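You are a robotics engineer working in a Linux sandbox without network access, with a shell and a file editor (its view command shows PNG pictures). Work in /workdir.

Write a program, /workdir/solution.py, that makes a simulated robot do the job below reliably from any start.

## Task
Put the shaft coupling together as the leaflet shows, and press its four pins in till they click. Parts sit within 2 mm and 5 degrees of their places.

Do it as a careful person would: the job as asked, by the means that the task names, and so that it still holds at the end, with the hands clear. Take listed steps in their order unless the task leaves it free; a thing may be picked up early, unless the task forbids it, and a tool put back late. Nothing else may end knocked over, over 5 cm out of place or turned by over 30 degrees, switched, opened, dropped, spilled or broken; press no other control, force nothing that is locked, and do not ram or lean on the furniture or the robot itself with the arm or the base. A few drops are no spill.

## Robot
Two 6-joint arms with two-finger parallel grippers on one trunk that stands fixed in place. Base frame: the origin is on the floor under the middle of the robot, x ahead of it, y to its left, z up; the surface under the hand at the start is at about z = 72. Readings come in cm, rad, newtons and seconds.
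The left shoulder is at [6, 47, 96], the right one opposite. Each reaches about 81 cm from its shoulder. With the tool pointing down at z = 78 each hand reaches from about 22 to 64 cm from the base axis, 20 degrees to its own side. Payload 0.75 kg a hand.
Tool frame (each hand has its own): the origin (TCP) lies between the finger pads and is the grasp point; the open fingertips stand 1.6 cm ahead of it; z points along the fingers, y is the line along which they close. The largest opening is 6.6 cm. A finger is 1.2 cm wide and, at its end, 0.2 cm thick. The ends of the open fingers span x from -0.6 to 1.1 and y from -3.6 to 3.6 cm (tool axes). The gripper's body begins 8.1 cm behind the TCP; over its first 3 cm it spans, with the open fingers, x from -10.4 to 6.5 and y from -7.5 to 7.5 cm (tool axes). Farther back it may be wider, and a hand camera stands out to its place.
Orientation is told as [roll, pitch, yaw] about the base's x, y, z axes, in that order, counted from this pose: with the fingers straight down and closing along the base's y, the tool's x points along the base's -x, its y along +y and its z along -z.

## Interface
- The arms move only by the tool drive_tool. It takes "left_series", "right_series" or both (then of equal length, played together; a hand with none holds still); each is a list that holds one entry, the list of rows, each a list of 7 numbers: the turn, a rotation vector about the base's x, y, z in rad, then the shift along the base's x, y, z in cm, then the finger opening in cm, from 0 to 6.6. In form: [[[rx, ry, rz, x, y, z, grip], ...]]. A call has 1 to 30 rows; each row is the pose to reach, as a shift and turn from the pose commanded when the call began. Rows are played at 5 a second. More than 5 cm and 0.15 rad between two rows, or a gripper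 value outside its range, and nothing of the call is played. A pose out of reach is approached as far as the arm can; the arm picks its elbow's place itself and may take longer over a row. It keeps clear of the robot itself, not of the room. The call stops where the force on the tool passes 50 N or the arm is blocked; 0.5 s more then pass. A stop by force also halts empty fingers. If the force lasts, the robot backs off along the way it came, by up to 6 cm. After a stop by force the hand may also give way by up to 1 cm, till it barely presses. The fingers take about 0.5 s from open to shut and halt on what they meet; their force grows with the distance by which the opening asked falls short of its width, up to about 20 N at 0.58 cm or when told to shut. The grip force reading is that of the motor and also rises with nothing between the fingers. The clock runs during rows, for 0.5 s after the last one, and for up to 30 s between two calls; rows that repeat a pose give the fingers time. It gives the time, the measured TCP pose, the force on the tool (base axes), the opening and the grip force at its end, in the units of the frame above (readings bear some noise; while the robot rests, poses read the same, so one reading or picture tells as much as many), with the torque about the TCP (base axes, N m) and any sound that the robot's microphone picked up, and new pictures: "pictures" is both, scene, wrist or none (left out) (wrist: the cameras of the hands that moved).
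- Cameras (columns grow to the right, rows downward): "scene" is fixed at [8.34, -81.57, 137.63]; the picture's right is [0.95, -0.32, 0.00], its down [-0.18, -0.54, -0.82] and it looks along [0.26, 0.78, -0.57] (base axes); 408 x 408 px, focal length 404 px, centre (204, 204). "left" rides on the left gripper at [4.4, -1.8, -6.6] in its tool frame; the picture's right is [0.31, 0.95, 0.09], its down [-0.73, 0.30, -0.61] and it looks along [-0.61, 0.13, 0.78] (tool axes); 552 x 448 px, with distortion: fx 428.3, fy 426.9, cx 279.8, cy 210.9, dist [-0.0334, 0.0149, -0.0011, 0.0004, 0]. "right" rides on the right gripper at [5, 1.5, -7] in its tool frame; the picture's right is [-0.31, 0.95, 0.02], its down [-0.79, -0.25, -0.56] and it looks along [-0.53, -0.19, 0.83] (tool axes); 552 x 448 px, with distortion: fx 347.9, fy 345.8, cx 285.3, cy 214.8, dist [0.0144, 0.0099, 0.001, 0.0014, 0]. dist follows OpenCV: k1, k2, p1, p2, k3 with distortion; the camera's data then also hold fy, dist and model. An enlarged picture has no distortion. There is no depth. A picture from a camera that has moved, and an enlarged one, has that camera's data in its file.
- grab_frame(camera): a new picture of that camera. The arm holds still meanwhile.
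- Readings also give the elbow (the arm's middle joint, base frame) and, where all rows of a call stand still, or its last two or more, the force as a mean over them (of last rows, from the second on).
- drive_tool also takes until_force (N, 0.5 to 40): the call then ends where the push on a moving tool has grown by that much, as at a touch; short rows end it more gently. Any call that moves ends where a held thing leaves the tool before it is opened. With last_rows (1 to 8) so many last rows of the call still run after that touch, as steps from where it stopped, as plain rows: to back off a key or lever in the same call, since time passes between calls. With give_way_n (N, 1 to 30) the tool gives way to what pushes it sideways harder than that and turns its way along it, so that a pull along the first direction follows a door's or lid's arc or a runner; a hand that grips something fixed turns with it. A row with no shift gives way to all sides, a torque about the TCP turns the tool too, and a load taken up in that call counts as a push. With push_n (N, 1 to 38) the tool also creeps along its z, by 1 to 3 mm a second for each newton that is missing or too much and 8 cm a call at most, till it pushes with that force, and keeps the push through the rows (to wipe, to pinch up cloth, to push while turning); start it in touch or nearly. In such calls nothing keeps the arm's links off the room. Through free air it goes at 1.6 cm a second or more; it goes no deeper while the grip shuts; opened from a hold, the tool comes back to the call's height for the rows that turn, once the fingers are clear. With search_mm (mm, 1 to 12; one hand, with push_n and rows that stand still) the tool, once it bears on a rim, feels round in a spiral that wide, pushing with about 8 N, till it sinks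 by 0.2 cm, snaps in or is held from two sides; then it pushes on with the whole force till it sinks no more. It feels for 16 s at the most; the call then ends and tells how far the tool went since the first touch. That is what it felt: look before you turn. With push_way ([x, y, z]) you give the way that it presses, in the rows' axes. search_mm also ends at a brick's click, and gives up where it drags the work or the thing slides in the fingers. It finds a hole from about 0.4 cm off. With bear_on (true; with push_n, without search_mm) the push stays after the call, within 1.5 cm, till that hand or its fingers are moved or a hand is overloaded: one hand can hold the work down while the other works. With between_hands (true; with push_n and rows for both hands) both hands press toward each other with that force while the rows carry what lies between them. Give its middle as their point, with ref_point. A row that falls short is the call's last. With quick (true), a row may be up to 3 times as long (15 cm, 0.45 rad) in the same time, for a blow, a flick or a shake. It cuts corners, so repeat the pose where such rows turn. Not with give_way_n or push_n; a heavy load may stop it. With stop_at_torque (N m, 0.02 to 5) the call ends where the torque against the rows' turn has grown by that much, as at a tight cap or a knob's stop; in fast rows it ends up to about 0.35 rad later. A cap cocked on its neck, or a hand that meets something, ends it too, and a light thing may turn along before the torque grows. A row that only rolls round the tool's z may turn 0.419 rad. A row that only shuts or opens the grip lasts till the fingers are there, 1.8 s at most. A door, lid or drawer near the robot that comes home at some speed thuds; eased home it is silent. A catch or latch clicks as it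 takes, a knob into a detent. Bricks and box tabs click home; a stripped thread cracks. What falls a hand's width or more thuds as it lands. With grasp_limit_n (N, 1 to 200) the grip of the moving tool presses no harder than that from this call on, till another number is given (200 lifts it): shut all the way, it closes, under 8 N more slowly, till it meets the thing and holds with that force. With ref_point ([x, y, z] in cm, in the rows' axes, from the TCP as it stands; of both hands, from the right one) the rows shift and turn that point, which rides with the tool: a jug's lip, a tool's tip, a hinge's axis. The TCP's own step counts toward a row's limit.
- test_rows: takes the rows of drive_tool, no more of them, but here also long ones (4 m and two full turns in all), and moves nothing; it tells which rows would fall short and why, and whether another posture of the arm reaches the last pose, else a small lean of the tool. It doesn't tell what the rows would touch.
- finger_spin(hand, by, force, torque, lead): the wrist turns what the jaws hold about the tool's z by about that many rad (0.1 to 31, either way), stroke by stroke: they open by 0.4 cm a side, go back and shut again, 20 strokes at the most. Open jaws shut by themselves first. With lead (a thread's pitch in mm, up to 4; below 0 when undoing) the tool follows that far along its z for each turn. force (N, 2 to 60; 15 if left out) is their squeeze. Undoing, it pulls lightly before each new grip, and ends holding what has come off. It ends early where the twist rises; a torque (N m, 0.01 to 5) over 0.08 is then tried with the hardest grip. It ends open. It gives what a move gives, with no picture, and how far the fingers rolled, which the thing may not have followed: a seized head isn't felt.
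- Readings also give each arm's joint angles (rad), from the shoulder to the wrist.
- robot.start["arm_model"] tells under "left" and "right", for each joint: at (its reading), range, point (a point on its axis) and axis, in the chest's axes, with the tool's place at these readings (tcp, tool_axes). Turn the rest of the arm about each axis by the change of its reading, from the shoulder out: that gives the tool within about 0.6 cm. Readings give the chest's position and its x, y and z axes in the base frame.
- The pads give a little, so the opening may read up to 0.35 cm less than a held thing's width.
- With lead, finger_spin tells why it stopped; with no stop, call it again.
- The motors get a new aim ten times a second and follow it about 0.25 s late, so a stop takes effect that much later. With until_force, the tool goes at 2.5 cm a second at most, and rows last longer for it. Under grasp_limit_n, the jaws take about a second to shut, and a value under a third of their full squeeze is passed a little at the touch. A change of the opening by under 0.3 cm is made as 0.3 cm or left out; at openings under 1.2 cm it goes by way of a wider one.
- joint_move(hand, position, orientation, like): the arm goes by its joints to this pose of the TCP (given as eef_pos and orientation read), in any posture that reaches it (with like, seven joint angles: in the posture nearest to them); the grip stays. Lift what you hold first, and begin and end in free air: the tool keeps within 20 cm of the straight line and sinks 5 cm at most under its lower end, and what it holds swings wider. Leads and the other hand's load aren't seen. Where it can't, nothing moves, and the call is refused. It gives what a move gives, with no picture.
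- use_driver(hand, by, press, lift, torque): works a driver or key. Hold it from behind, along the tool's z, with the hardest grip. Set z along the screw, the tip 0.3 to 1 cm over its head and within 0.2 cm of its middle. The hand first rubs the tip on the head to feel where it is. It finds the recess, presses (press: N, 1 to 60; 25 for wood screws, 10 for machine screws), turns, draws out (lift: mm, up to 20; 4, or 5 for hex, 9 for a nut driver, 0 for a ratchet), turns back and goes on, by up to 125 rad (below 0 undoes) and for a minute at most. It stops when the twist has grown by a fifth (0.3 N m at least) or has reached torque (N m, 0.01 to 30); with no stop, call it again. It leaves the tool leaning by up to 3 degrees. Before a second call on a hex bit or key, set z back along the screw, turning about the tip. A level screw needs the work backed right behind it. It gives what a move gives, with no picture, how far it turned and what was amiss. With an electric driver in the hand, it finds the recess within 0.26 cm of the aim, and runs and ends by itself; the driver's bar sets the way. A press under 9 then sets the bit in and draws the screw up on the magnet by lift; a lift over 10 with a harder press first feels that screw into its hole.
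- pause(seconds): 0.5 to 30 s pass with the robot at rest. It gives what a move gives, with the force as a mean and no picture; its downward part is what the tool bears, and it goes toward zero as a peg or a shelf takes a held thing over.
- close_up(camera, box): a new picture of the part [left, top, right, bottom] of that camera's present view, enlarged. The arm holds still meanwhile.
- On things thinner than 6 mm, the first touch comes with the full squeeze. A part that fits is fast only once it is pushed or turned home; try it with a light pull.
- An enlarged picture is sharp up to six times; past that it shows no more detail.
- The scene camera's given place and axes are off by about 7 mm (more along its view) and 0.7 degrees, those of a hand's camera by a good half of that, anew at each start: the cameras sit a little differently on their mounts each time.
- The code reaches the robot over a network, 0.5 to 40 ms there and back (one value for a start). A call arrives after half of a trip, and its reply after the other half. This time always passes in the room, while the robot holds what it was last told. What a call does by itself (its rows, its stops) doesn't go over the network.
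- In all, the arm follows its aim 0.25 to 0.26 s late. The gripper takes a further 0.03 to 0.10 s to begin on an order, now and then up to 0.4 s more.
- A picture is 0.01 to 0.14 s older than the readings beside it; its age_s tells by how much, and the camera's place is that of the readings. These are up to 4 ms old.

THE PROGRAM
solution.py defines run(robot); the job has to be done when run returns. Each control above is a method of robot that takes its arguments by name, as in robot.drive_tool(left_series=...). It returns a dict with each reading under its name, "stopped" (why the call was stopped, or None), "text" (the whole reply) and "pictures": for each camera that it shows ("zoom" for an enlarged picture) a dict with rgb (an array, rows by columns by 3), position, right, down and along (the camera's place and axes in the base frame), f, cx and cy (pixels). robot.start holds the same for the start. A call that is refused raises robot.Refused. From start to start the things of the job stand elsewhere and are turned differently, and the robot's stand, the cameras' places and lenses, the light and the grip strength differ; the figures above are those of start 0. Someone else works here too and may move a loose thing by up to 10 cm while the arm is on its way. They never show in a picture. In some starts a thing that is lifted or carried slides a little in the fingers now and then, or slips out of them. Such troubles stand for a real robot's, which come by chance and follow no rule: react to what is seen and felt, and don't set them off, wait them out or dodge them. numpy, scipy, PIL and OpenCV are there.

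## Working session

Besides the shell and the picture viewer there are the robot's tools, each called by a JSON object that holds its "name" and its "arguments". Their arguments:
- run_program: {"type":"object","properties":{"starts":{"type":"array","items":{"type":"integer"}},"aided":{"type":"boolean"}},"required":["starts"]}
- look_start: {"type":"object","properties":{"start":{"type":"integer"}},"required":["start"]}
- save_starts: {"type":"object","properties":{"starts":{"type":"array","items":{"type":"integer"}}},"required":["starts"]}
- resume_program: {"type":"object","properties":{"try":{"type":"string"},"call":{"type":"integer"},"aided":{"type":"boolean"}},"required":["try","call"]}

Start 0 reads:
time: 0.0
left_eef_pos: [37.38, 18.59, 99.84]
left_orientation: [0.018, 0.018, -0.002]
left_force: [-0.6, -0.3, 0.2]
left_torque: [0.01, 0.0, 0.0]
left_gripper_width: 6.6
left_grip_force: 0.1
left_joint angles: [0.737, 0.246, 0.0, 1.454, 0.0, 1.468, 0.733]
left_elbow: [15.7, 38.19, 123.7]
right_eef_pos: [33.66, -10.35, 101.07]
right_orientation: [-0.017, 0.016, 0.005]
right_force: [-0.2, 0.8, 0.6]
right_torque: [-0.02, -0.03, -0.03]
right_gripper_width: 6.6
right_grip_force: 0.1
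right_joint angles: [0.923, 0.368, 0.0, 1.229, 0.002, 1.567, 0.916]
right_elbow: [15.9, -34.02, 121.81]
chest position: [0.01, -0.01, 95.98]
chest axes: [[1.0, 0.0003, 0.0], [-0.0003, 1.0, 0.0], [0.0, 0.0, 1.0]]
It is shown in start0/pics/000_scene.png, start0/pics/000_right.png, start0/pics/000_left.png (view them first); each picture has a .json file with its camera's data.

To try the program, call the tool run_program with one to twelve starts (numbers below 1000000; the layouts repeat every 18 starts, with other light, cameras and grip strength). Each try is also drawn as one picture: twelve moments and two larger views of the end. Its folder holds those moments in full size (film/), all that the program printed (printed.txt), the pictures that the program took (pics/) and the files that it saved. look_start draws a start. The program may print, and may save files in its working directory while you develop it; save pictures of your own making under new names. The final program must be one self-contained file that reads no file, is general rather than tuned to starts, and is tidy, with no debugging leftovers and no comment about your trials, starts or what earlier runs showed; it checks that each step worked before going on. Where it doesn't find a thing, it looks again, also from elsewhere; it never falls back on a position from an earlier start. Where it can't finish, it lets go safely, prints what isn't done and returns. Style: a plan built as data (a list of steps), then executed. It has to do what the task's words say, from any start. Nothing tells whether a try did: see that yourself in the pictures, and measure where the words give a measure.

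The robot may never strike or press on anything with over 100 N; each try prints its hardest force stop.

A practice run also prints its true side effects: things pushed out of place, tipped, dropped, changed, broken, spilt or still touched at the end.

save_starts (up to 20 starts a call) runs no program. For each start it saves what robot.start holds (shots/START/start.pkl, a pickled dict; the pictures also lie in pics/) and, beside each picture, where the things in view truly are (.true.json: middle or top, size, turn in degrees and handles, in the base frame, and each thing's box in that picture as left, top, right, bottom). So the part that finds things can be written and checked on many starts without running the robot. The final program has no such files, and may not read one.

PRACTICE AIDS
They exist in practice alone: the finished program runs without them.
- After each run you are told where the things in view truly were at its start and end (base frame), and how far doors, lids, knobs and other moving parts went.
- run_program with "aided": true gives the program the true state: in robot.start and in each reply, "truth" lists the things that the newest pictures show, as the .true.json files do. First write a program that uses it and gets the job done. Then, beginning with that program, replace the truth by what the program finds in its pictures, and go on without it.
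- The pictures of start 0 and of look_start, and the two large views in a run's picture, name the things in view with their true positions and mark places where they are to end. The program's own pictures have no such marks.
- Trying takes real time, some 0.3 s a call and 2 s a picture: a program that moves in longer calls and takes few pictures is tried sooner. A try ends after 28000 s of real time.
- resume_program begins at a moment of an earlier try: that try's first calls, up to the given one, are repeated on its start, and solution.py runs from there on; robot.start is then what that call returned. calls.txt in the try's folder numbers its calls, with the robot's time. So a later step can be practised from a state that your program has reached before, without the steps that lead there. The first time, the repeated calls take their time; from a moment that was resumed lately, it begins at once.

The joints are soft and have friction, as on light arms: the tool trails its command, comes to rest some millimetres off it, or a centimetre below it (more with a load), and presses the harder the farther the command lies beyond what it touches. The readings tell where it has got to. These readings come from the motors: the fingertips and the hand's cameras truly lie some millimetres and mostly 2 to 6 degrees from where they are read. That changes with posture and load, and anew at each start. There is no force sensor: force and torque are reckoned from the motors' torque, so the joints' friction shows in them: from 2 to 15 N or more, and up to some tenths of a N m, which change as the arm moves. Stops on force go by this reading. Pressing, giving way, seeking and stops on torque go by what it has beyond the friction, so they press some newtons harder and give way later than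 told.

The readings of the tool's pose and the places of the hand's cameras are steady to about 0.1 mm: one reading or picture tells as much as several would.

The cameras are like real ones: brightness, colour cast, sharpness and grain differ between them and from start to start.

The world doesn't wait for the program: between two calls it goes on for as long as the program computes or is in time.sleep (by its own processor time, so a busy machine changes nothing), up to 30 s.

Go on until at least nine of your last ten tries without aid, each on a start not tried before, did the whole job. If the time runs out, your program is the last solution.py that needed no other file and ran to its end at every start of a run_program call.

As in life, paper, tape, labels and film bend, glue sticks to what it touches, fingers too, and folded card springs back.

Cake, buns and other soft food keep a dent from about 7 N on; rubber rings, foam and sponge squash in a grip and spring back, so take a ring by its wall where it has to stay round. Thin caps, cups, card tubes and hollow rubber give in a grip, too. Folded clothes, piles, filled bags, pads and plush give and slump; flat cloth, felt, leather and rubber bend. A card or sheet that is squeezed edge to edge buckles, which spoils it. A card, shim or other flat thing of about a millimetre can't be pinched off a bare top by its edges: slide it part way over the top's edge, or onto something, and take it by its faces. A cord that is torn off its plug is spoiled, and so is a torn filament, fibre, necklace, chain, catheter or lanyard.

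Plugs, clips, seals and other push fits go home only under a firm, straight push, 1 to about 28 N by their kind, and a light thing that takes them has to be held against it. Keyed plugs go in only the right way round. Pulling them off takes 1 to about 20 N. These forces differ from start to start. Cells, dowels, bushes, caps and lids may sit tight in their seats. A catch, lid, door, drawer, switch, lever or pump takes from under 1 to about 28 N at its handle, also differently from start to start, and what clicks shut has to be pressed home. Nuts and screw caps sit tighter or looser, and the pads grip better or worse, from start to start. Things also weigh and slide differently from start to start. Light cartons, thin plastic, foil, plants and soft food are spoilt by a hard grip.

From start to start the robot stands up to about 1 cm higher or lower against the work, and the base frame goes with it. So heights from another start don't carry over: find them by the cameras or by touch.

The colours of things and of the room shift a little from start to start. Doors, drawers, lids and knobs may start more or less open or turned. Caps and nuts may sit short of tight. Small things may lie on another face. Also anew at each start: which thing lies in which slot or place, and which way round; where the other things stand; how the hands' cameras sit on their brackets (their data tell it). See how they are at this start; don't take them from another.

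```bash
cd /workdir; ls -laR . | head -50; cat start0/pics/*.json; nproc; free -g; python3 -c "import cv2,scipy,numpy;print(cv2.__version__,scipy.__version__,numpy.__version__)"; pip list 2>/dev/null
```

```text
.:
total 16
drwxr-xr-x  4 agent agent 4096 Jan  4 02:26 .
drwxr-xr-x 22 root  root  4096 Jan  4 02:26 ..
drwxr-xr-x  2 agent agent 4096 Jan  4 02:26 pics
drwxr-xr-x  3 agent agent 4096 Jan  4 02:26 start0

./pics:
total 8
drwxr-xr-x 2 agent agent 4096 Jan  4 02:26 .
drwxr-xr-x 4 agent agent 4096 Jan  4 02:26 ..

./start0:
total 12
drwxr-xr-x 3 agent agent 4096 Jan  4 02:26 .
drwxr-xr-x 4 agent agent 4096 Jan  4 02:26 ..
drwxr-xr-x 2 agent agent 4096 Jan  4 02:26 pics

./start0/pics:
total 1028
drwxr-xr-x 2 agent agent   4096 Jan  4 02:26 .
drwxr-xr-x 3 agent agent   4096 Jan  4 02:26 ..
-rw-r--r-- 1 agent agent    274 Jan  1  1970 000_left.json
-rw-r--r-- 1 agent agent 379698 Jan  1  1970 000_left.png
-rw-r--r-- 1 agent agent    273 Jan  1  1970 000_right.json
-rw-r--r-- 1 agent agent 369355 Jan  1  1970 000_right.png
-rw-r--r-- 1 agent agent    194 Jan  1  1970 000_scene.json
-rw-r--r-- 1 agent agent 275224 Jan  1  1970 000_scene.png
{"position": [33.11, 16.66, 106.58], "right": [-0.3125, 0.9476, -0.0668], "down": [0.7405, 0.287, 0.6077], "along": [0.5951, 0.1404, -0.7913], "f": 428.3, "cx": 279.8, "cy": 210.9, "fy": 426.9, "dist": [-0.0334, 0.0149, -0.0011, 0.0004, 0], "model": "radial", "age_s": 0.03}{"position": [28.85, -8.8, 107.98], "right": [0.3039, 0.9518, -0.0399], "down": [0.7988, -0.2318, 0.5552], "along": [0.5192, -0.2006, -0.8308], "f": 347.9, "cx": 285.3, "cy": 214.8, "fy": 345.8, "dist": [0.0144, 0.0099, 0.001, 0.0014, 0], "model": "radial", "age_s": 0.026}{"position": [8.34, -81.57, 137.63], "right": [0.9474, -0.3202, 0.0], "down": [-0.1834, -0.5428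, -0.8196], "along": [0.2624, 0.7764, -0.573], "f": 403.6, "cx": 204.0, "cy": 204.0, "age_s": 0.03}2
               total        used        free      shared  buff/cache   available
Mem:               3           0           3           0           0           3
Swap:              0           0           0
4.12.0 1.16.1 2.3.5
```

View /workdir/start0/pics/000_scene.png

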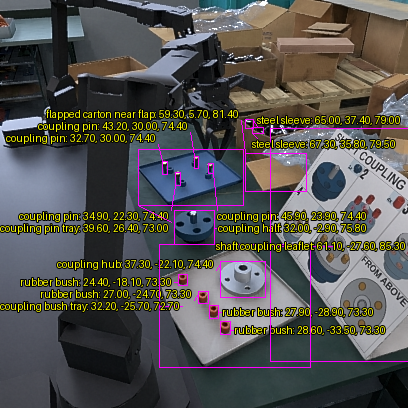

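View /workdir/start0/pics/000_right.png

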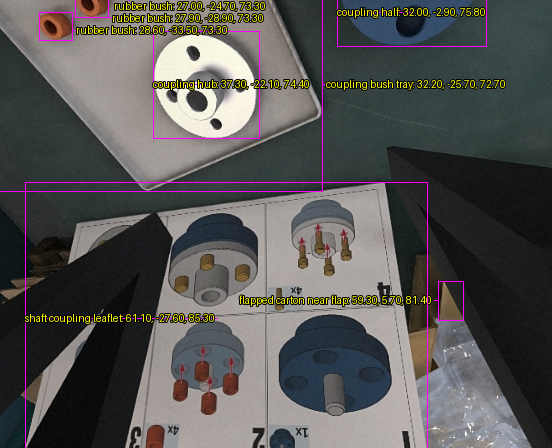

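View /workdir/start0/pics/000_left.png

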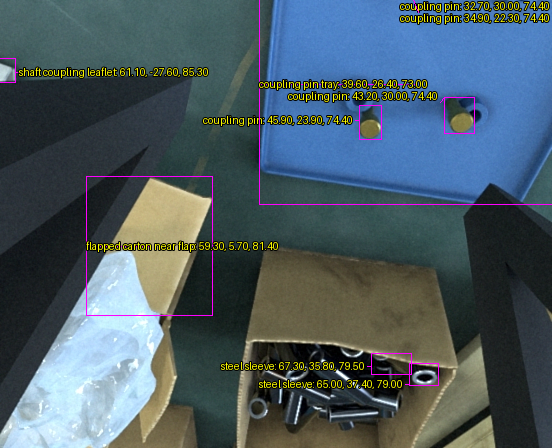

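{"name": "save_starts", "arguments": {"starts": [0,1,2,3,4,5,6,7,8,9,10,11,12,13,14,15,16,17]}}

```text
shots/0: start.pkl, pics/000_scene.true.json, pics/000_right.true.json, pics/000_left.true.json
shots/1: start.pkl, pics/000_scene.true.json, pics/000_right.true.json, pics/000_left.true.json
shots/2: start.pkl, pics/000_scene.true.json, pics/000_right.true.json, pics/000_left.true.json
shots/3: start.pkl, pics/000_scene.true.json, pics/000_right.true.json, pics/000_left.true.json
shots/4: start.pkl, pics/000_scene.true.json, pics/000_right.true.json, pics/000_left.true.json
shots/5: start.pkl, pics/000_scene.true.json, pics/000_right.true.json, pics/000_left.true.json
shots/6: start.pkl, pics/000_scene.true.json, pics/000_right.true.json, pics/000_left.true.json
shots/7: start.pkl, pics/000_scene.true.json, pics/000_right.true.json, pics/000_left.true.json
shots/8: start.pkl, pics/000_scene.true.json, pics/000_right.true.json, pics/000_left.true.json
shots/9: start.pkl, pics/000_scene.true.json, pics/000_right.true.json, pics/000_left.true.json
shots/10: start.pkl, pics/000_scene.true.json, pics/000_right.true.json, pics/000_left.true.json
shots/11: start.pkl, pics/000_scene.true.json, pics/000_right.true.json, pics/000_left.true.json
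shots/12: start.pkl, pics/000_scene.true.json, pics/000_right.true.json, pics/000_left.true.json
shots/13: start.pkl, pics/000_scene.true.json, pics/000_right.true.json, pics/000_left.true.json
shots/14: start.pkl, pics/000_scene.true.json, pics/000_right.true.json, pics/000_left.true.json
shots/15: start.pkl, pics/000_scene.true.json, pics/000_right.true.json, pics/000_left.true.json
shots/16: start.pkl, pics/000_scene.true.json, pics/000_right.true.json, pics/000_left.true.json
shots/17: start.pkl, pics/000_scene.true.json, pics/000_right.true.json, pics/000_left.true.json
```

```bash
cd /workdir; ls -R shots | head -30; cat shots/0/pics/*scene*.true.json; python3 -c "
import pickle
d=pickle.load(open('shots/0/start.pkl','rb'))
for k,v in d.items():
    if k!='pictures': print(k,':',v)
for k,v in d['pictures'].items(): print(k,{a:b for a,b in v.items() if a!='rgb'})
"
```

```text
shots:
0
1
10
11
12
13
14
15
16
17
2
3
4
5
6
7
8
9

shots/0:
pics
start.pkl

shots/0/pics:
000_left.json
000_left.png
000_left.true.json
000_right.json
000_right.png
{"time_s": 0.0, "things": [{"name": "coupling half", "centre": [32.0, -2.9, 75.8], "size": [10.2, 10.2, 7.6], "yaw": -50.0, "tilt": 0, "foot_top_z": [72.0, 79.6], "box": [174, 210, 214, 244]}, {"name": "coupling hub", "centre": [37.3, -22.1, 74.4], "size": [10.2, 10.2, 4.0], "yaw": -140.0, "tilt": 0, "foot_top_z": [72.4, 76.4], "box": [220, 261, 265, 297]}, {"name": "rubber bush", "centre": [24.4, -18.1, 73.3], "size": [2.0, 2.0, 1.8], "yaw": 38.0, "tilt": 0, "foot_top_z": [72.4, 74.2], "box": [178, 274, 187, 285]}, {"name": "rubber bush", "centre": [27.0, -24.7, 73.3], "size": [2.0, 2.0, 1.8], "yaw": -86.0, "tilt": 0, "foot_top_z": [72.4, 74.2], "box": [198, 291, 208, 303]}, {"name": "rubber bush", "centre": [27.9, -28.9, 73.3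], "size": [2.0, 2.0, 1.8], "yaw": 54.0, "tilt": 0, "foot_top_z": [72.4, 74.2], "box": [209, 305, 218, 318]}, {"name": "rubber bush", "centre": [28.6, -33.5, 73.3], "size": [2.0, 2.0, 1.8], "yaw": 22.0, "tilt": 0, "foot_top_z": [72.4, 74.2], "box": [220, 321, 230, 334]}, {"name": "coupling pin", "centre": [32.7, 30.0, 74.4], "size": [1.6, 1.6, 4.0], "yaw": 12.0, "tilt": 0, "foot_top_z": [72.4, 76.4], "box": [162, 161, 167, 174]}, {"name": "coupling pin", "centre": [34.9, 22.3, 74.4], "size": [1.6, 1.6, 4.0], "yaw": -179.0, "tilt": 0, "foot_top_z": [72.4, 76.4], "box": [175, 172, 180, 185]}, {"name": "coupling pin", "centre": [43.2, 30.0, 74.4], "size": [1.6, 1.6, 4.0], "yaw": 86.0, "tilt": 0, "foot_top_z": [72.4, 76.4], "box": [194, 156, 198, 168]}, {"name": "coupling pin", "centre": [45.9, 23.9, 74.4], "size": [1.6, 1.6, 4.0], "yaw": 94.0, "tilt": 0, "foot_top_z": [72.4, 76.4], "box": [208, 163, 213, 173]}, {"name": "coupling pin tray", "centre": [39.6, 26.4, 73.0], "size": [24.0, 26.0, 2.0], "yaw": -80.0, "tilt": 0, "foot_top_z": [72.0, 74.0], "box": [138, 149, 243, 205]}, {"name": "flapped carton near flap", "centre": [59.3, 5.7, 81.4], "handles": [[53.5, 6.3, 80.8]], "moves": "turns", "axis": [-0.11, -0.99, 0.0], "pivot": [66.2, 4.9, 82.1], "now": 186.0, "shut_open": [0.0, 186.0], "box": [245, 153, 306, 191]}, {"name": "coupling bush tray", "centre": [32.2, -25.7, 72.7], "size": [24.0, 26.0, 1.4], "yaw": -78.0, "tilt": 0, "foot_top_z": [72.0, 73.4], "box": [159, 244, 310, 367]}, {"name": "shaft coupling leaflet", "centre": [61.1, -27.6, 85.3], "size": [42.0, 19.3, 26.5], "yaw": -92.0, "tilt": 0, "foot_top_z": [72.0, 98.5], "box": [270, 128, 408, 361]}, {"name": "steel sleeve", "centre": [65.0, 37.4, 79.0], "size": [8.0, 2.4, 2.4], "yaw": 101.0, "tilt": 91, "foot_top_z":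 [75.0, 83.0], "box": [245, 119, 253, 128]}, {"name": "steel sleeve", "centre": [67.3, 35.8, 79.5], "size": [8.0, 2.4, 2.4], "yaw": 48.0, "tilt": 21, "foot_top_z": [77.0, 82.1], "box": [252, 127, 263, 133]}]}stopped : None
text : time: 0.0
left_eef_pos: [37.38, 18.59, 99.84]
left_orientation: [0.018, 0.018, -0.002]
left_force: [-0.6, -0.3, 0.2]
left_torque: [0.01, 0.0, 0.0]
left_gripper_width: 6.6
left_grip_force: 0.1
left_joint angles: [0.737, 0.246, 0.0, 1.454, 0.0, 1.468, 0.733]
left_elbow: [15.7, 38.19, 123.7]
right_eef_pos: [33.66, -10.35, 101.07]
right_orientation: [-0.017, 0.016, 0.005]
right_force: [-0.2, 0.8, 0.6]
right_torque: [-0.02, -0.03, -0.03]
right_gripper_width: 6.6
right_grip_force: 0.1
right_joint angles: [0.923, 0.368, 0.0, 1.229, 0.002, 1.567, 0.916]
right_elbow: [15.9, -34.02, 121.81]
chest position: [0.01, -0.01, 95.98]
chest axes: [[1.0, 0.0003, 0.0], [-0.0003, 1.0, 0.0], [0.0, 0.0, 1.0]]
time : 0.0
left_eef_pos : [37.38, 18.59, 99.84]
left_orientation : [0.018, 0.018, -0.002]
left_force : [-0.6, -0.3, 0.2]
left_torque : [0.01, 0.0, 0.0]
left_gripper_width : 6.6
left_grip_force : 0.1
left_joint angles : [0.737, 0.246, 0.0, 1.454, 0.0, 1.468, 0.733]
left_elbow : [15.7, 38.19, 123.7]
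right_eef_pos : [33.66, -10.35, 101.07]
right_orientation : [-0.017, 0.016, 0.005]
right_force : [-0.2, 0.8, 0.6]
right_torque : [-0.02, -0.03, -0.03]
right_gripper_width : 6.6
right_grip_force : 0.1
right_joint angles : [0.923, 0.368, 0.0, 1.229, 0.002, 1.567, 0.916]
right_elbow : [15.9, -34.02, 121.81]
chest position : [0.01, -0.01, 95.98]
chest axes : [[1.0, 0.0003, 0.0], [-0.0003, 1.0, 0.0], [0.0, 0.0, 1.0]]
arm_model : {'left': {'at': [0.73618, 0.24574, 0.0, 1.45316, -0.00035, 1.4673, 0.73321], 'range': [[-3.05433, 3.05433], [-1.81514, 1.22173], [0.0, 0.0], [0.03491, 3.10669], [-3.05433, 3.05433], [-1.8326, 2.19911], [-3.05433, 3.05433]], 'point': [[6.0, 47.0, -4.8], [6.0, 47.0, 0.0], [6.0, 47.0, 0.0], [15.69, 38.22, 27.65], [30.39, 24.9, 25.1], [37.74, 18.24, 23.82], [37.55, 18.42, 13.35]], 'axis': [[0.0, 0.0, -1.0], [0.6714, 0.7411, 0.0], [0.0, 0.0, 0.0], [0.6714, 0.7411, 0.0], [-0.735, 0.6659, 0.1277], [0.6715, 0.741, 0.0004], [0.018, -0.0168, 0.9997]], 'slides': [False, False, False, False, False, False, False], 'tcp': [37.39, 18.58, 3.85], 'tool_axes': [[-0.9999, 0.0021, 0.0172], [0.0024, 0.9999, 0.0167], [-0.0172, 0.0168, -0.9997]]}, 'right': {'at': [0.92293, 0.36826, 0.0, 1.22941, 0.00244, 1.56678, 0.917], 'range': [[-3.05433, 3.05433], [-1.81514, 1.22173], [0.0, 0.0], [0.03491, 3.10669], [-3.05433, 3.05433], [-1.8326, 2.19911], [-3.05433, 3.05433]], 'point': [[6.0, -47.0, -4.81], [6.0, -47.0, 0.0], [6.0, -47.0, 0.0], [15.87, -33.96, 25.84], [27.94, -18.02, 25.3], [33.97, -10.04, 25.03], [33.8, -10.22, 14.56]], 'axis': [[0.0, 0.0, 1.0], [-0.7974, 0.6035, 0.0], [0.0, 0.0, 0.0], [-0.7974, 0.6035, 0.0], [0.6033, 0.7971, -0.027], [-0.7973, 0.6035, 0.0024], [-0.0158, -0.017, -0.9997]], 'slides': [False, False, False, False, False, False, False], 'tcp': [33.66, -10.38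, 5.06], 'tool_axes': [[-0.9999, -0.0049, 0.0151], [-0.0052, 0.9998, -0.0169], [-0.015, -0.017, -0.9997]]}}
scene {'position': array([  8.34, -81.57, 137.63]), 'right': array([ 0.9474, -0.3202,  0.    ]), 'down': array([-0.1834, -0.5428, -0.8196]), 'along': array([ 0.2624,  0.7764, -0.573 ]), 'f': 403.6, 'cx': 204.0, 'cy': 204.0, 'age_s': 0.03}
right {'position': array([ 28.85,  -8.8 , 107.98]), 'right': array([ 0.3039,  0.9518, -0.0399]), 'down': array([ 0.7988, -0.2318,  0.5552]), 'along': array([ 0.5192, -0.2006, -0.8308]), 'f': 347.9, 'cx': 285.3, 'cy': 214.8, 'fy': 345.8, 'dist': array([0.0144, 0.0099, 0.001 , 0.0014, 0.    ]), 'model': 'radial', 'age_s': 0.026}
left {'position': array([ 33.11,  16.66, 106.58]), 'right': array([-0.3125,  0.9476, -0.0668]), 'down': array([0.7405, 0.287 , 0.6077]), 'along': array([ 0.5951,  0.1404, -0.7913]), 'f': 428.3, 'cx': 279.8, 'cy': 210.9, 'fy': 426.9, 'dist': array([-0.0334,  0.0149, -0.0011,  0.0004,  0.    ]), 'model': 'radial', 'age_s': 0.03}
```

```bash
cd /workdir; mkdir -p v; cat > mont.py <<'E'
import sys,cv2,numpy as np
def mont(files,out,cols,scale=1.0,label=True):
    ims=[cv2.imread(f) if isinstance(f,str) else f for f in files]
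    ims=[cv2.resize(i,None,fx=scale,fy=scale,interpolation=cv2.INTER_AREA if scale<1 else cv2.INTER_CUBIC) for i in ims]
    h=max(i.shape[0] for i in ims);w=max(i.shape[1] for i in ims)
    rows=(len(ims)+cols-1)//cols
    o=np.zeros((rows*h,cols*w,3),np.uint8)
    for k,i in enumerate(ims):
        i=i.copy()
        if label and isinstance(files[k],str): cv2.putText(i,files[k][-34:],(2,12),0,0.4,(0,255,255),1)
        o[k//cols*h:k//cols*h+i.shape[0],k%cols*w:k%cols*w+i.shape[1]]=i
    cv2.imwrite(out,o)
if __name__=='__main__':
    mont(sys.argv[4:],sys.argv[1],int(sys.argv[2]),float(sys.argv[3]))
E
python3 mont.py v/a.png 3 1 shots/{0,1,2,3,4,5,6,7,8}/pics/000_scene.png;python3 mont.py v/b.png 3 1 shots/{9,10,11,12,13,14,15,16,17}/pics/000_scene.png
python3 -c "
import json,pickle
for s in range(18):
    T={}
    for c in ['scene','left','right']:
        for t in json.load(open(f'shots/{s}/pics/000_{c}.true.json'))['things']:
            T[(t['name'],tuple(t['centre']))]=t
    d=pickle.load(open(f'shots/{s}/start.pkl','rb'))
    print('==',s,d['left_eef_pos'],d['right_eef_pos'],d['pictures']['scene']['position'],d['pictures']['scene']['f'],d['pictures']['left']['f'],d['pictures']['right']['f'])
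    for n in ['coupling half','coupling hub','rubber bush','coupling pin','coupling pin tray','coupling bush tray','shaft coupling leaflet']:
        print('  ',n,[ (*t['centre'],)+((t['yaw'],) if n not in('rubber bush','coupling pin') else ())+(('T',t['tilt']) if t['tilt'] else ()) for k,t in T.items() if k[0]==n], {tuple(t['size']) for k,t in T.items() if k[0]==n})
"
```

```text
== 0 [37.38, 18.59, 99.84] [33.66, -10.35, 101.07] [  8.34 -81.57 137.63] 403.6 428.3 347.9
   coupling half [(32.0, -2.9, 75.8, -50.0)] {(10.2, 10.2, 7.6)}
   coupling hub [(37.3, -22.1, 74.4, -140.0)] {(10.2, 10.2, 4.0)}
   rubber bush [(24.4, -18.1, 73.3), (27.0, -24.7, 73.3), (27.9, -28.9, 73.3), (28.6, -33.5, 73.3)] {(2.0, 2.0, 1.8)}
   coupling pin [(32.7, 30.0, 74.4), (34.9, 22.3, 74.4), (43.2, 30.0, 74.4), (45.9, 23.9, 74.4)] {(1.6, 1.6, 4.0)}
   coupling pin tray [(39.6, 26.4, 73.0, -80.0)] {(24.0, 26.0, 2.0)}
   coupling bush tray [(32.2, -25.7, 72.7, -78.0)] {(24.0, 26.0, 1.4)}
   shaft coupling leaflet [(61.1, -27.6, 85.3, -92.0)] {(42.0, 19.3, 26.5)}
== 1 [36.31, 20.77, 102.97] [33.76, -9.95, 99.87] [   6.79 -102.75  164.08] 560.5 352.1 367.4
   coupling half [(45.5, 3.8, 76.8, 149.0)] {(10.2, 10.2, 7.6)}
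   coupling hub [(46.3, -18.5, 75.3, -132.0)] {(10.2, 10.2, 4.0)}
   rubber bush [(33.2, -12.2, 74.2), (35.3, -16.8, 74.2), (35.6, -21.9, 74.2), (35.3, -25.7, 74.2)] {(2.0, 2.0, 1.8)}
   coupling pin [(36.5, 28.9, 75.3), (38.6, 20.2, 75.3), (42.5, 34.2, 75.3), (47.7, 22.6, 75.3)] {(1.6, 1.6, 4.0)}
   coupling pin tray [(41.0, 28.0, 73.9, -74.0)] {(24.0, 26.0, 2.0)}
   coupling bush tray [(40.0, -19.4, 73.6, -88.0)] {(24.0, 26.0, 1.4)}
   shaft coupling leaflet [(66.0, -21.5, 86.2, -85.0)] {(42.0, 19.3, 26.5)}
== 2 [34.51, 7.53, 98.86] [36.85, -28.59, 104.18] [ 20.21 -85.86 136.43] 461.8 366.8 426.9
   coupling half [(35.0, -6.2, 75.0, -180.0)] {(10.2, 10.2, 7.6)}
   coupling hub [(27.4, -25.7, 73.6, -25.0)] {(10.2, 10.2, 4.0)}
   rubber bush [(35.8, -37.0, 72.5), (37.9, -29.4, 72.5), (36.3, -23.4, 72.5), (35.5, -19.2, 72.5)] {(2.0, 2.0, 1.8)}
   coupling pin [(34.3, 18.9, 73.6), (36.0, 25.7, 73.6), (27.6, 17.1, 73.6), (31.8, 27.1, 73.6)] {(1.6, 1.6, 4.0)}
   coupling pin tray [(33.2, 22.8, 72.2, 78.0)] {(24.0, 26.0, 2.0)}
   coupling bush tray [(31.3, -28.3, 71.9, 89.0)] {(24.0, 26.0, 1.4)}
   shaft coupling leaflet [(62.1, -31.5, 84.5, -89.0)] {(42.0, 19.3, 26.5)}
== 3 [34.39, 7.81, 100.41] [38.14, -29.03, 107.2] [-10.16  30.89 161.26] 450.4 410.2 350.8
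   coupling half [(31.8, -9.3, 75.9, 25.0)] {(10.2, 10.2, 7.6)}
   coupling hub [(41.2, 9.4, 74.4, -23.0)] {(10.2, 10.2, 4.0)}
   rubber bush [(33.7, 21.9, 73.3), (31.0, 18.0, 73.3), (30.0, 12.4, 73.3), (28.2, 4.9, 73.3)] {(2.0, 2.0, 1.8)}
   coupling pin [(31.0, -24.6, 74.4), (28.5, -36.3, 74.4), (38.5, -27.5, 74.4), (38.5, -32.8, 74.4)] {(1.6, 1.6, 4.0)}
   coupling pin tray [(33.7, -30.0, 73.0, -93.0)] {(24.0, 26.0, 2.0)}
   coupling bush tray [(36.2, 12.5, 72.7, -102.0)] {(24.0, 26.0, 1.4)}
   shaft coupling leaflet [(57.9, -36.9, 85.3, -93.0)] {(42.0, 19.3, 26.5)}
== 4 [36.62, 20.06, 99.09] [27.22, -9.76, 105.41] [ 21.05  66.46 140.95] 493.9 367.7 376.4
   coupling half [(44.3, -1.0, 76.7, -72.0)] {(10.2, 10.2, 7.6)}
   coupling hub [(32.2, -21.7, 75.2, -162.0)] {(10.2, 10.2, 4.0)}
   rubber bush [(42.9, -32.3, 74.1), (40.8, -24.0, 74.1), (44.0, -19.7, 74.1), (40.8, -15.1, 74.1)] {(2.0, 2.0, 1.8)}
   coupling pin [(40.2, 27.4, 75.2), (40.8, 19.5, 75.2), (50.9, 24.8, 75.2), (50.9, 15.9, 75.2)] {(1.6, 1.6, 4.0)}
   coupling pin tray [(46.7, 22.3, 73.8, -93.0)] {(24.0, 26.0, 2.0)}
   coupling bush tray [(37.1, -22.8, 73.5, 88.0)] {(24.0, 26.0, 1.4)}
   shaft coupling leaflet [] set()
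== 5 [27.8, 7.98, 107.31] [32.02, -14.94, 104.23] [   5.71 -106.86  166.59] 560.5 355.7 401.6
   coupling half [(54.7, -7.8, 75.7, 102.0)] {(10.2, 10.2, 7.6)}
   coupling hub [(50.8, 14.1, 74.3, 50.0)] {(10.2, 10.2, 4.0)}
   rubber bush [(43.3, 21.6, 73.2), (39.0, 17.0, 73.2), (39.8, 9.9, 73.2), (37.7, 7.0, 73.2)] {(2.0, 2.0, 1.8)}
   coupling pin [(39.3, -23.3, 74.3), (43.0, -31.1, 74.3), (50.2, -25.5, 74.3), (52.8, -30.2, 74.3)] {(1.6, 1.6, 4.0)}
   coupling pin tray [(46.1, -28.0, 72.9, -84.0)] {(24.0, 26.0, 2.0)}
   coupling bush tray [(47.1, 14.4, 72.6, -98.0)] {(24.0, 26.0, 1.4)}
   shaft coupling leaflet [] set()
== 6 [34.6, 6.73, 101.76] [41.0, -29.61, 104.61] [ 21.16 -79.88 152.03] 398.9 348.8 402.5
   coupling half [(49.9, -8.1, 76.2, -56.0)] {(10.2, 10.2, 7.6)}
   coupling hub [(55.5, -36.9, 74.8, 38.0)] {(10.2, 10.2, 4.0)}
   rubber bush [(43.0, -27.3, 73.7), (45.6, -34.0, 73.7), (43.8, -38.9, 73.7), (43.5, -44.1, 73.7)] {(2.0, 2.0, 1.8)}
   coupling pin [(45.1, 21.5, 74.8), (45.3, 11.9, 74.8), (54.8, 23.6, 74.8), (55.1, 13.9, 74.8)] {(1.6, 1.6, 4.0)}
   coupling pin tray [(51.6, 17.0, 73.4, -81.0)] {(24.0, 26.0, 2.0)}
   coupling bush tray [(50.9, -35.7, 73.1, -90.0)] {(24.0, 26.0, 1.4)}
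   shaft coupling leaflet [(77.9, -32.6, 85.6, -84.0)] {(42.0, 19.3, 26.5)}
== 7 [33.5, 11.05, 101.4] [36.01, -21.13, 105.02] [ 17.78 -90.3  138.51] 440.7 435.6 396.2
   coupling half [(45.1, -5.2, 76.0, 52.0)] {(10.2, 10.2, 7.6)}
   coupling hub [(42.2, 20.2, 74.5, 5.0)] {(10.2, 10.2, 4.0)}
   rubber bush [(31.4, 30.4, 73.4), (32.7, 23.5, 73.4), (31.4, 19.5, 73.4), (31.0, 12.4, 73.4)] {(2.0, 2.0, 1.8)}
   coupling pin [(32.0, -25.5, 74.5), (33.7, -35.5, 74.5), (39.8, -25.7, 74.5), (40.0, -33.7, 74.5)] {(1.6, 1.6, 4.0)}
   coupling pin tray [(36.1, -31.8, 73.1, -89.0)] {(24.0, 26.0, 2.0)}
   coupling bush tray [(37.0, 20.2, 72.8, -100.0)] {(24.0, 26.0, 1.4)}
   shaft coupling leaflet [(63.5, -36.4, 85.4, -92.0)] {(42.0, 19.3, 26.5)}
== 8 [32.42, 14.16, 101.63] [36.5, -20.27, 102.48] [-34.34 -77.77 181.25] 487.6 393.1 336.5
   coupling half [(42.1, -4.8, 75.9, -19.0)] {(10.2, 10.2, 7.6)}
   coupling hub [(36.6, -24.9, 74.5, 24.0)] {(10.2, 10.2, 4.0)}
   rubber bush [(26.2, -18.4, 73.4), (25.1, -22.1, 73.4)] {(2.0, 2.0, 1.8)}
   coupling pin [(30.9, 22.6, 74.5), (32.0, 13.6, 74.5), (37.6, 23.3, 74.5), (40.5, 16.7, 74.5)] {(1.6, 1.6, 4.0)}
   coupling pin tray [(35.9, 18.6, 73.1, -83.0)] {(24.0, 26.0, 2.0)}
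   coupling bush tray [(30.4, -26.5, 72.8, -93.0)] {(24.0, 26.0, 1.4)}
   shaft coupling leaflet [(60.2, -36.6, 85.4, -97.0)] {(42.0, 19.3, 26.5)}
== 9 [27.17, 9.91, 106.56] [33.16, -12.07, 98.59] [  9.52 -95.01 104.48] 471.6 369.3 362.2
   coupling half [(44.7, -3.9, 75.2, 137.0)] {(10.2, 10.2, 7.6)}
   coupling hub [(51.0, 23.5, 73.8, 84.0)] {(10.2, 10.2, 4.0)}
   rubber bush [(42.5, 31.7, 72.7), (39.5, 25.5, 72.7), (37.3, 21.5, 72.7), (37.5, 14.7, 72.7)] {(2.0, 2.0, 1.8)}
   coupling pin [(35.8, -23.1, 73.8), (31.7, -29.6, 73.8), (45.0, -26.4, 73.8), (41.8, -37.3, 73.8)] {(1.6, 1.6, 4.0)}
   coupling pin tray [(40.2, -29.0, 72.4, -121.0)] {(24.0, 26.0, 2.0)}
   coupling bush tray [(45.7, 23.4, 72.1, -100.0)] {(24.0, 26.0, 1.4)}
   shaft coupling leaflet [(67.7, -35.2, 84.7, -98.0)] {(42.0, 19.3, 26.5)}
== 10 [27.84, 7.88, 105.44] [34.2, -23.95, 106.25] [-19.13  53.3  138.39] 450.8 362.8 380.1
   coupling half [(32.6, -10.3, 75.9, 29.0)] {(10.2, 10.2, 7.6)}
   coupling hub [(43.4, 17.8, 74.5, -115.0)] {(10.2, 10.2, 4.0)}
   rubber bush [(30.1, 26.3, 73.4), (30.3, 20.4, 73.4), (31.6, 15.6, 73.4), (32.1, 5.3, 73.4)] {(2.0, 2.0, 1.8)}
   coupling pin [(27.4, -29.1, 74.5), (26.7, -40.1, 74.5), (34.2, -30.9, 74.5), (36.0, -39.9, 74.5)] {(1.6, 1.6, 4.0)}
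   coupling pin tray [(31.8, -33.7, 73.1, -91.0)] {(24.0, 26.0, 2.0)}
   coupling bush tray [(36.9, 16.4, 72.8, -86.0)] {(24.0, 26.0, 1.4)}
   shaft coupling leaflet [(60.5, -39.5, 85.4, -94.0)] {(42.0, 19.3, 26.5)}
== 11 [38.33, 16.41, 98.26] [26.98, -10.39, 106.41] [ 16.04 -87.54 135.67] 461.8 374.2 335.2
   coupling half [(35.1, -3.5, 75.5, 151.0)] {(10.2, 10.2, 7.6)}
   coupling hub [(39.8, -23.4, 74.1, -50.0)] {(10.2, 10.2, 4.0)}
   rubber bush [(28.8, -13.5, 73.0), (30.6, -20.3, 73.0), (29.1, -25.5, 73.0), (31.8, -30.7, 73.0)] {(2.0, 2.0, 1.8)}
   coupling pin [(22.9, 24.2, 74.1), (24.5, 14.9, 74.1), (31.9, 27.4, 74.1), (32.9, 15.9, 74.1)] {(1.6, 1.6, 4.0)}
   coupling pin tray [(28.0, 22.4, 72.7, -83.0)] {(24.0, 26.0, 2.0)}
   coupling bush tray [] set()
   shaft coupling leaflet [] set()
== 12 [34.61, 6.95, 99.47] [35.21, -22.52, 103.97] [ 14.15 -82.44 142.76] 516.0 345.4 353.8
   coupling half [(44.2, -1.1, 75.5, 70.0)] {(10.2, 10.2, 7.6)}
   coupling hub [(30.3, -26.9, 74.0, 134.0)] {(10.2, 10.2, 4.0)}
   rubber bush [(41.3, -37.6, 72.9), (42.3, -32.8, 72.9), (41.7, -26.7, 72.9), (42.0, -21.8, 72.9)] {(2.0, 2.0, 1.8)}
   coupling pin [(39.8, 15.6, 74.0), (40.4, 25.7, 74.0), (31.3, 14.7, 74.0), (30.6, 23.3, 74.0)] {(1.6, 1.6, 4.0)}
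   coupling pin tray [(36.2, 21.0, 72.6, 93.0)] {(24.0, 26.0, 2.0)}
   coupling bush tray [(36.4, -27.9, 72.3, 88.0)] {(24.0, 26.0, 1.4)}
   shaft coupling leaflet [(61.0, -35.8, 84.9, -91.0)] {(42.0, 19.3, 26.5)}
== 13 [35.07, 3.45, 102.39] [35.58, -38.07, 104.97] [  7.82 -90.35 145.94] 498.4 346.6 418.9
   coupling half [(47.1, -15.3, 75.9, -12.0)] {(10.2, 10.2, 7.6)}
   coupling hub [(43.6, 8.0, 74.5, -30.0)] {(10.2, 10.2, 4.0)}
   rubber bush [(33.5, 18.4, 73.4), (34.5, 10.7, 73.4), (33.0, 6.6, 73.4), (34.2, 3.0, 73.4)] {(2.0, 2.0, 1.8)}
   coupling pin [(31.9, -37.5, 74.5), (32.9, -45.5, 74.5), (41.2, -36.5, 74.5), (42.5, -46.1, 74.5)] {(1.6, 1.6, 4.0)}
   coupling pin tray [(38.6, -43.0, 73.1, -90.0)] {(24.0, 26.0, 2.0)}
   coupling bush tray [(40.6, 9.3, 72.8, -88.0)] {(24.0, 26.0, 1.4)}
   shaft coupling leaflet [(65.8, -43.2, 85.3, -90.0)] {(42.0, 19.3, 26.5)}
== 14 [32.51, 13.88, 103.88] [29.86, -18.97, 107.84] [ 14.23 -84.12 145.43] 439.5 338.7 395.4
   coupling half [(42.5, -7.1, 75.5, 65.0)] {(10.2, 10.2, 7.6)}
   coupling hub [(45.8, 14.9, 74.1, -6.0)] {(10.2, 10.2, 4.0)}
   rubber bush [(30.5, 23.5, 73.0), (33.7, 17.5, 73.0), (33.8, 14.0, 73.0), (34.4, 4.7, 73.0)] {(2.0, 2.0, 1.8)}
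   coupling pin [(35.9, -22.6, 74.1), (36.6, -31.2, 74.1), (44.7, -20.1, 74.1), (43.8, -31.4, 74.1)] {(1.6, 1.6, 4.0)}
   coupling pin tray [(40.4, -27.8, 72.7, -80.0)] {(24.0, 26.0, 2.0)}
   coupling bush tray [(39.4, 16.2, 72.4, -82.0)] {(24.0, 26.0, 1.4)}
   shaft coupling leaflet [] set()
== 15 [33.11, 12.36, 100.61] [27.76, -7.95, 105.54] [  9.61 -76.62 142.61] 519.2 404.3 373.7
   coupling half [(48.2, -1.7, 76.5, 177.0)] {(10.2, 10.2, 7.6)}
   coupling hub [(44.9, -24.3, 75.1, 155.0)] {(10.2, 10.2, 4.0)}
   rubber bush [(32.1, -18.7, 74.0), (30.8, -23.3, 74.0), (30.9, -26.9, 74.0), (32.1, -35.0, 74.0)] {(2.0, 2.0, 1.8)}
   coupling pin [(37.5, 28.5, 75.1), (35.9, 18.2, 75.1), (45.4, 28.4, 75.1), (43.7, 16.5, 75.1)] {(1.6, 1.6, 4.0)}
   coupling pin tray [(40.7, 22.4, 73.7, -94.0)] {(24.0, 26.0, 2.0)}
   coupling bush tray [(38.2, -24.8, 73.4, -81.0)] {(24.0, 26.0, 1.4)}
   shaft coupling leaflet [] set()
== 16 [26.85, 10.85, 106.94] [32.09, -14.77, 103.42] [-29.22  49.82 141.84] 410.3 394.7 420.7
   coupling half [(38.0, -3.9, 76.1, -147.0)] {(10.2, 10.2, 7.6)}
   coupling hub [(42.5, 22.5, 74.6, 55.0)] {(10.2, 10.2, 4.0)}
   rubber bush [(28.7, 31.5, 73.5), (31.0, 26.2, 73.5), (29.6, 18.4, 73.5), (29.5, 13.3, 73.5)] {(2.0, 2.0, 1.8)}
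   coupling pin [(27.3, -27.8, 74.6), (29.7, -32.4, 74.6), (36.2, -28.1, 74.6), (37.0, -36.7, 74.6)] {(1.6, 1.6, 4.0)}
   coupling pin tray [(33.9, -30.6, 73.2, -88.0)] {(24.0, 26.0, 2.0)}
   coupling bush tray [(35.5, 22.6, 72.9, -94.0)] {(24.0, 26.0, 1.4)}
   shaft coupling leaflet [(63.6, -29.8, 85.5, -84.0)] {(42.0, 19.3, 26.5)}
== 17 [32.85, 13.21, 105.63] [39.04, -14.46, 97.14] [  29.32 -102.6   106.92] 449.3 336.2 360.5
   coupling half [(42.2, -3.5, 75.8, -153.0)] {(10.2, 10.2, 7.6)}
   coupling hub [(34.9, 21.4, 74.4, -169.0)] {(10.2, 10.2, 4.0)}
   rubber bush [(27.1, 29.1, 73.3), (27.1, 22.1, 73.3), (25.3, 18.6, 73.3), (26.3, 10.9, 73.3)] {(2.0, 2.0, 1.8)}
   coupling pin [(28.5, -21.8, 74.4), (28.4, -34.9, 74.4), (38.5, -25.2, 74.4), (38.2, -34.5, 74.4)] {(1.6, 1.6, 4.0)}
   coupling pin tray [(33.6, -27.8, 73.0, -89.0)] {(24.0, 26.0, 2.0)}
   coupling bush tray [(31.7, 20.1, 72.7, -94.0)] {(24.0, 26.0, 1.4)}
   shaft coupling leaflet [(65.2, -31.4, 85.3, -82.0)] {(42.0, 19.3, 26.5)}
```

View /workdir/v/a.png

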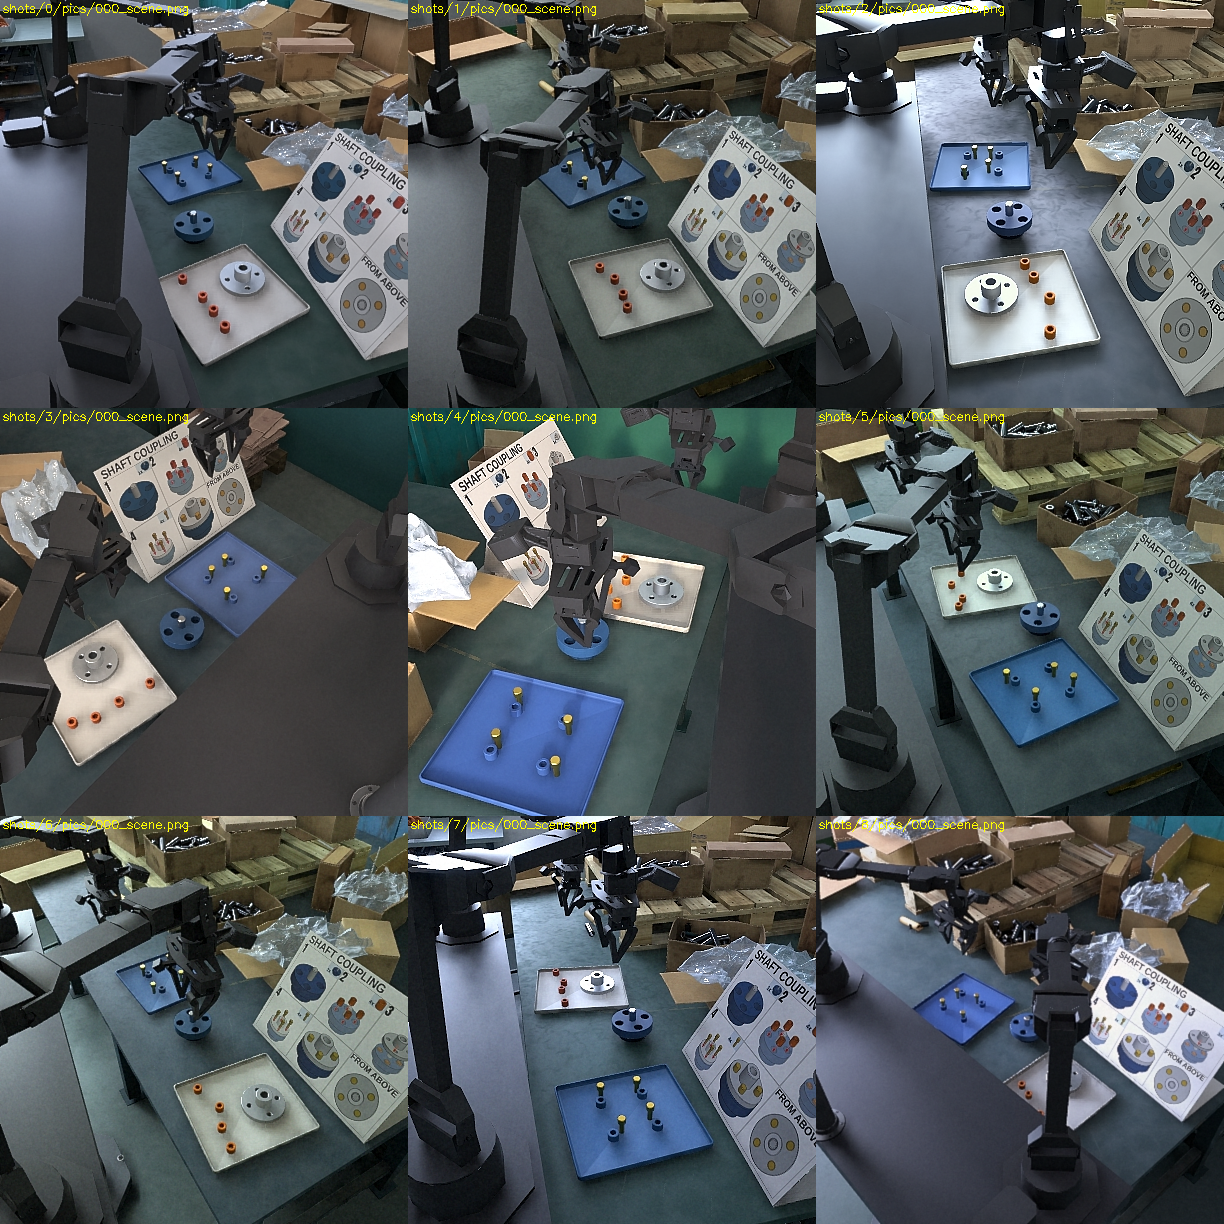

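View /workdir/v/b.png

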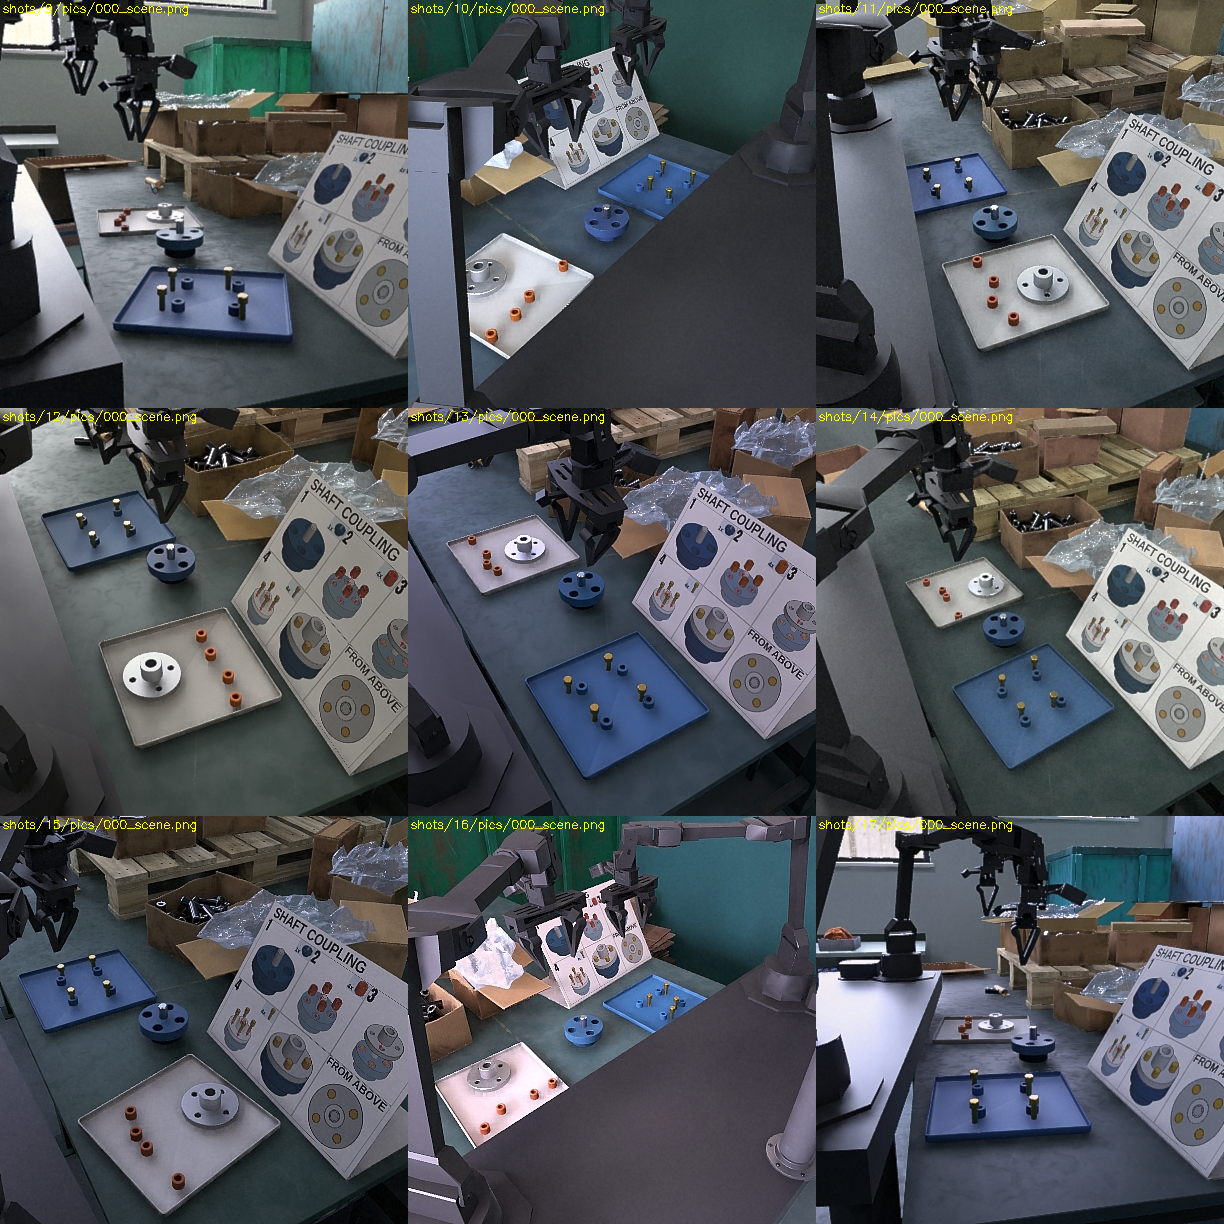

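```bash
cd /workdir; cat > solution.py <<'E'
import numpy as np
def run(robot):
    print([m for m in dir(robot) if not m.startswith('_')])
    r=robot.close_up(camera='right',box=[40,170,440,448])
    print(r['text']); print({k:(v if k!='rgb' else v.shape) for k,v in r['pictures']['zoom'].items()})
    print(r.keys())
    robot.close_up(camera='scene',box=[268,125,408,265])
    robot.close_up(camera='scene',box=[268,225,408,365])
    r=robot.close_up(camera='scene',box=[160,193,228,261])
    print({k:(v if k!='rgb' else v.shape) for k,v in r['pictures']['zoom'].items()})
    robot.close_up(camera='scene',box=[208,245,276,313])
    robot.close_up(camera='scene',box=[170,270,238,338])
    robot.close_up(camera='scene',box=[155,140,223,208])
    r=robot.close_up(camera='left',box=[330,60,500,170])
    print({k:(v if k!='rgb' else v.shape) for k,v in r['pictures']['zoom'].items()})
    print(r.get('truth'))
E
```

```text
(no output)
```

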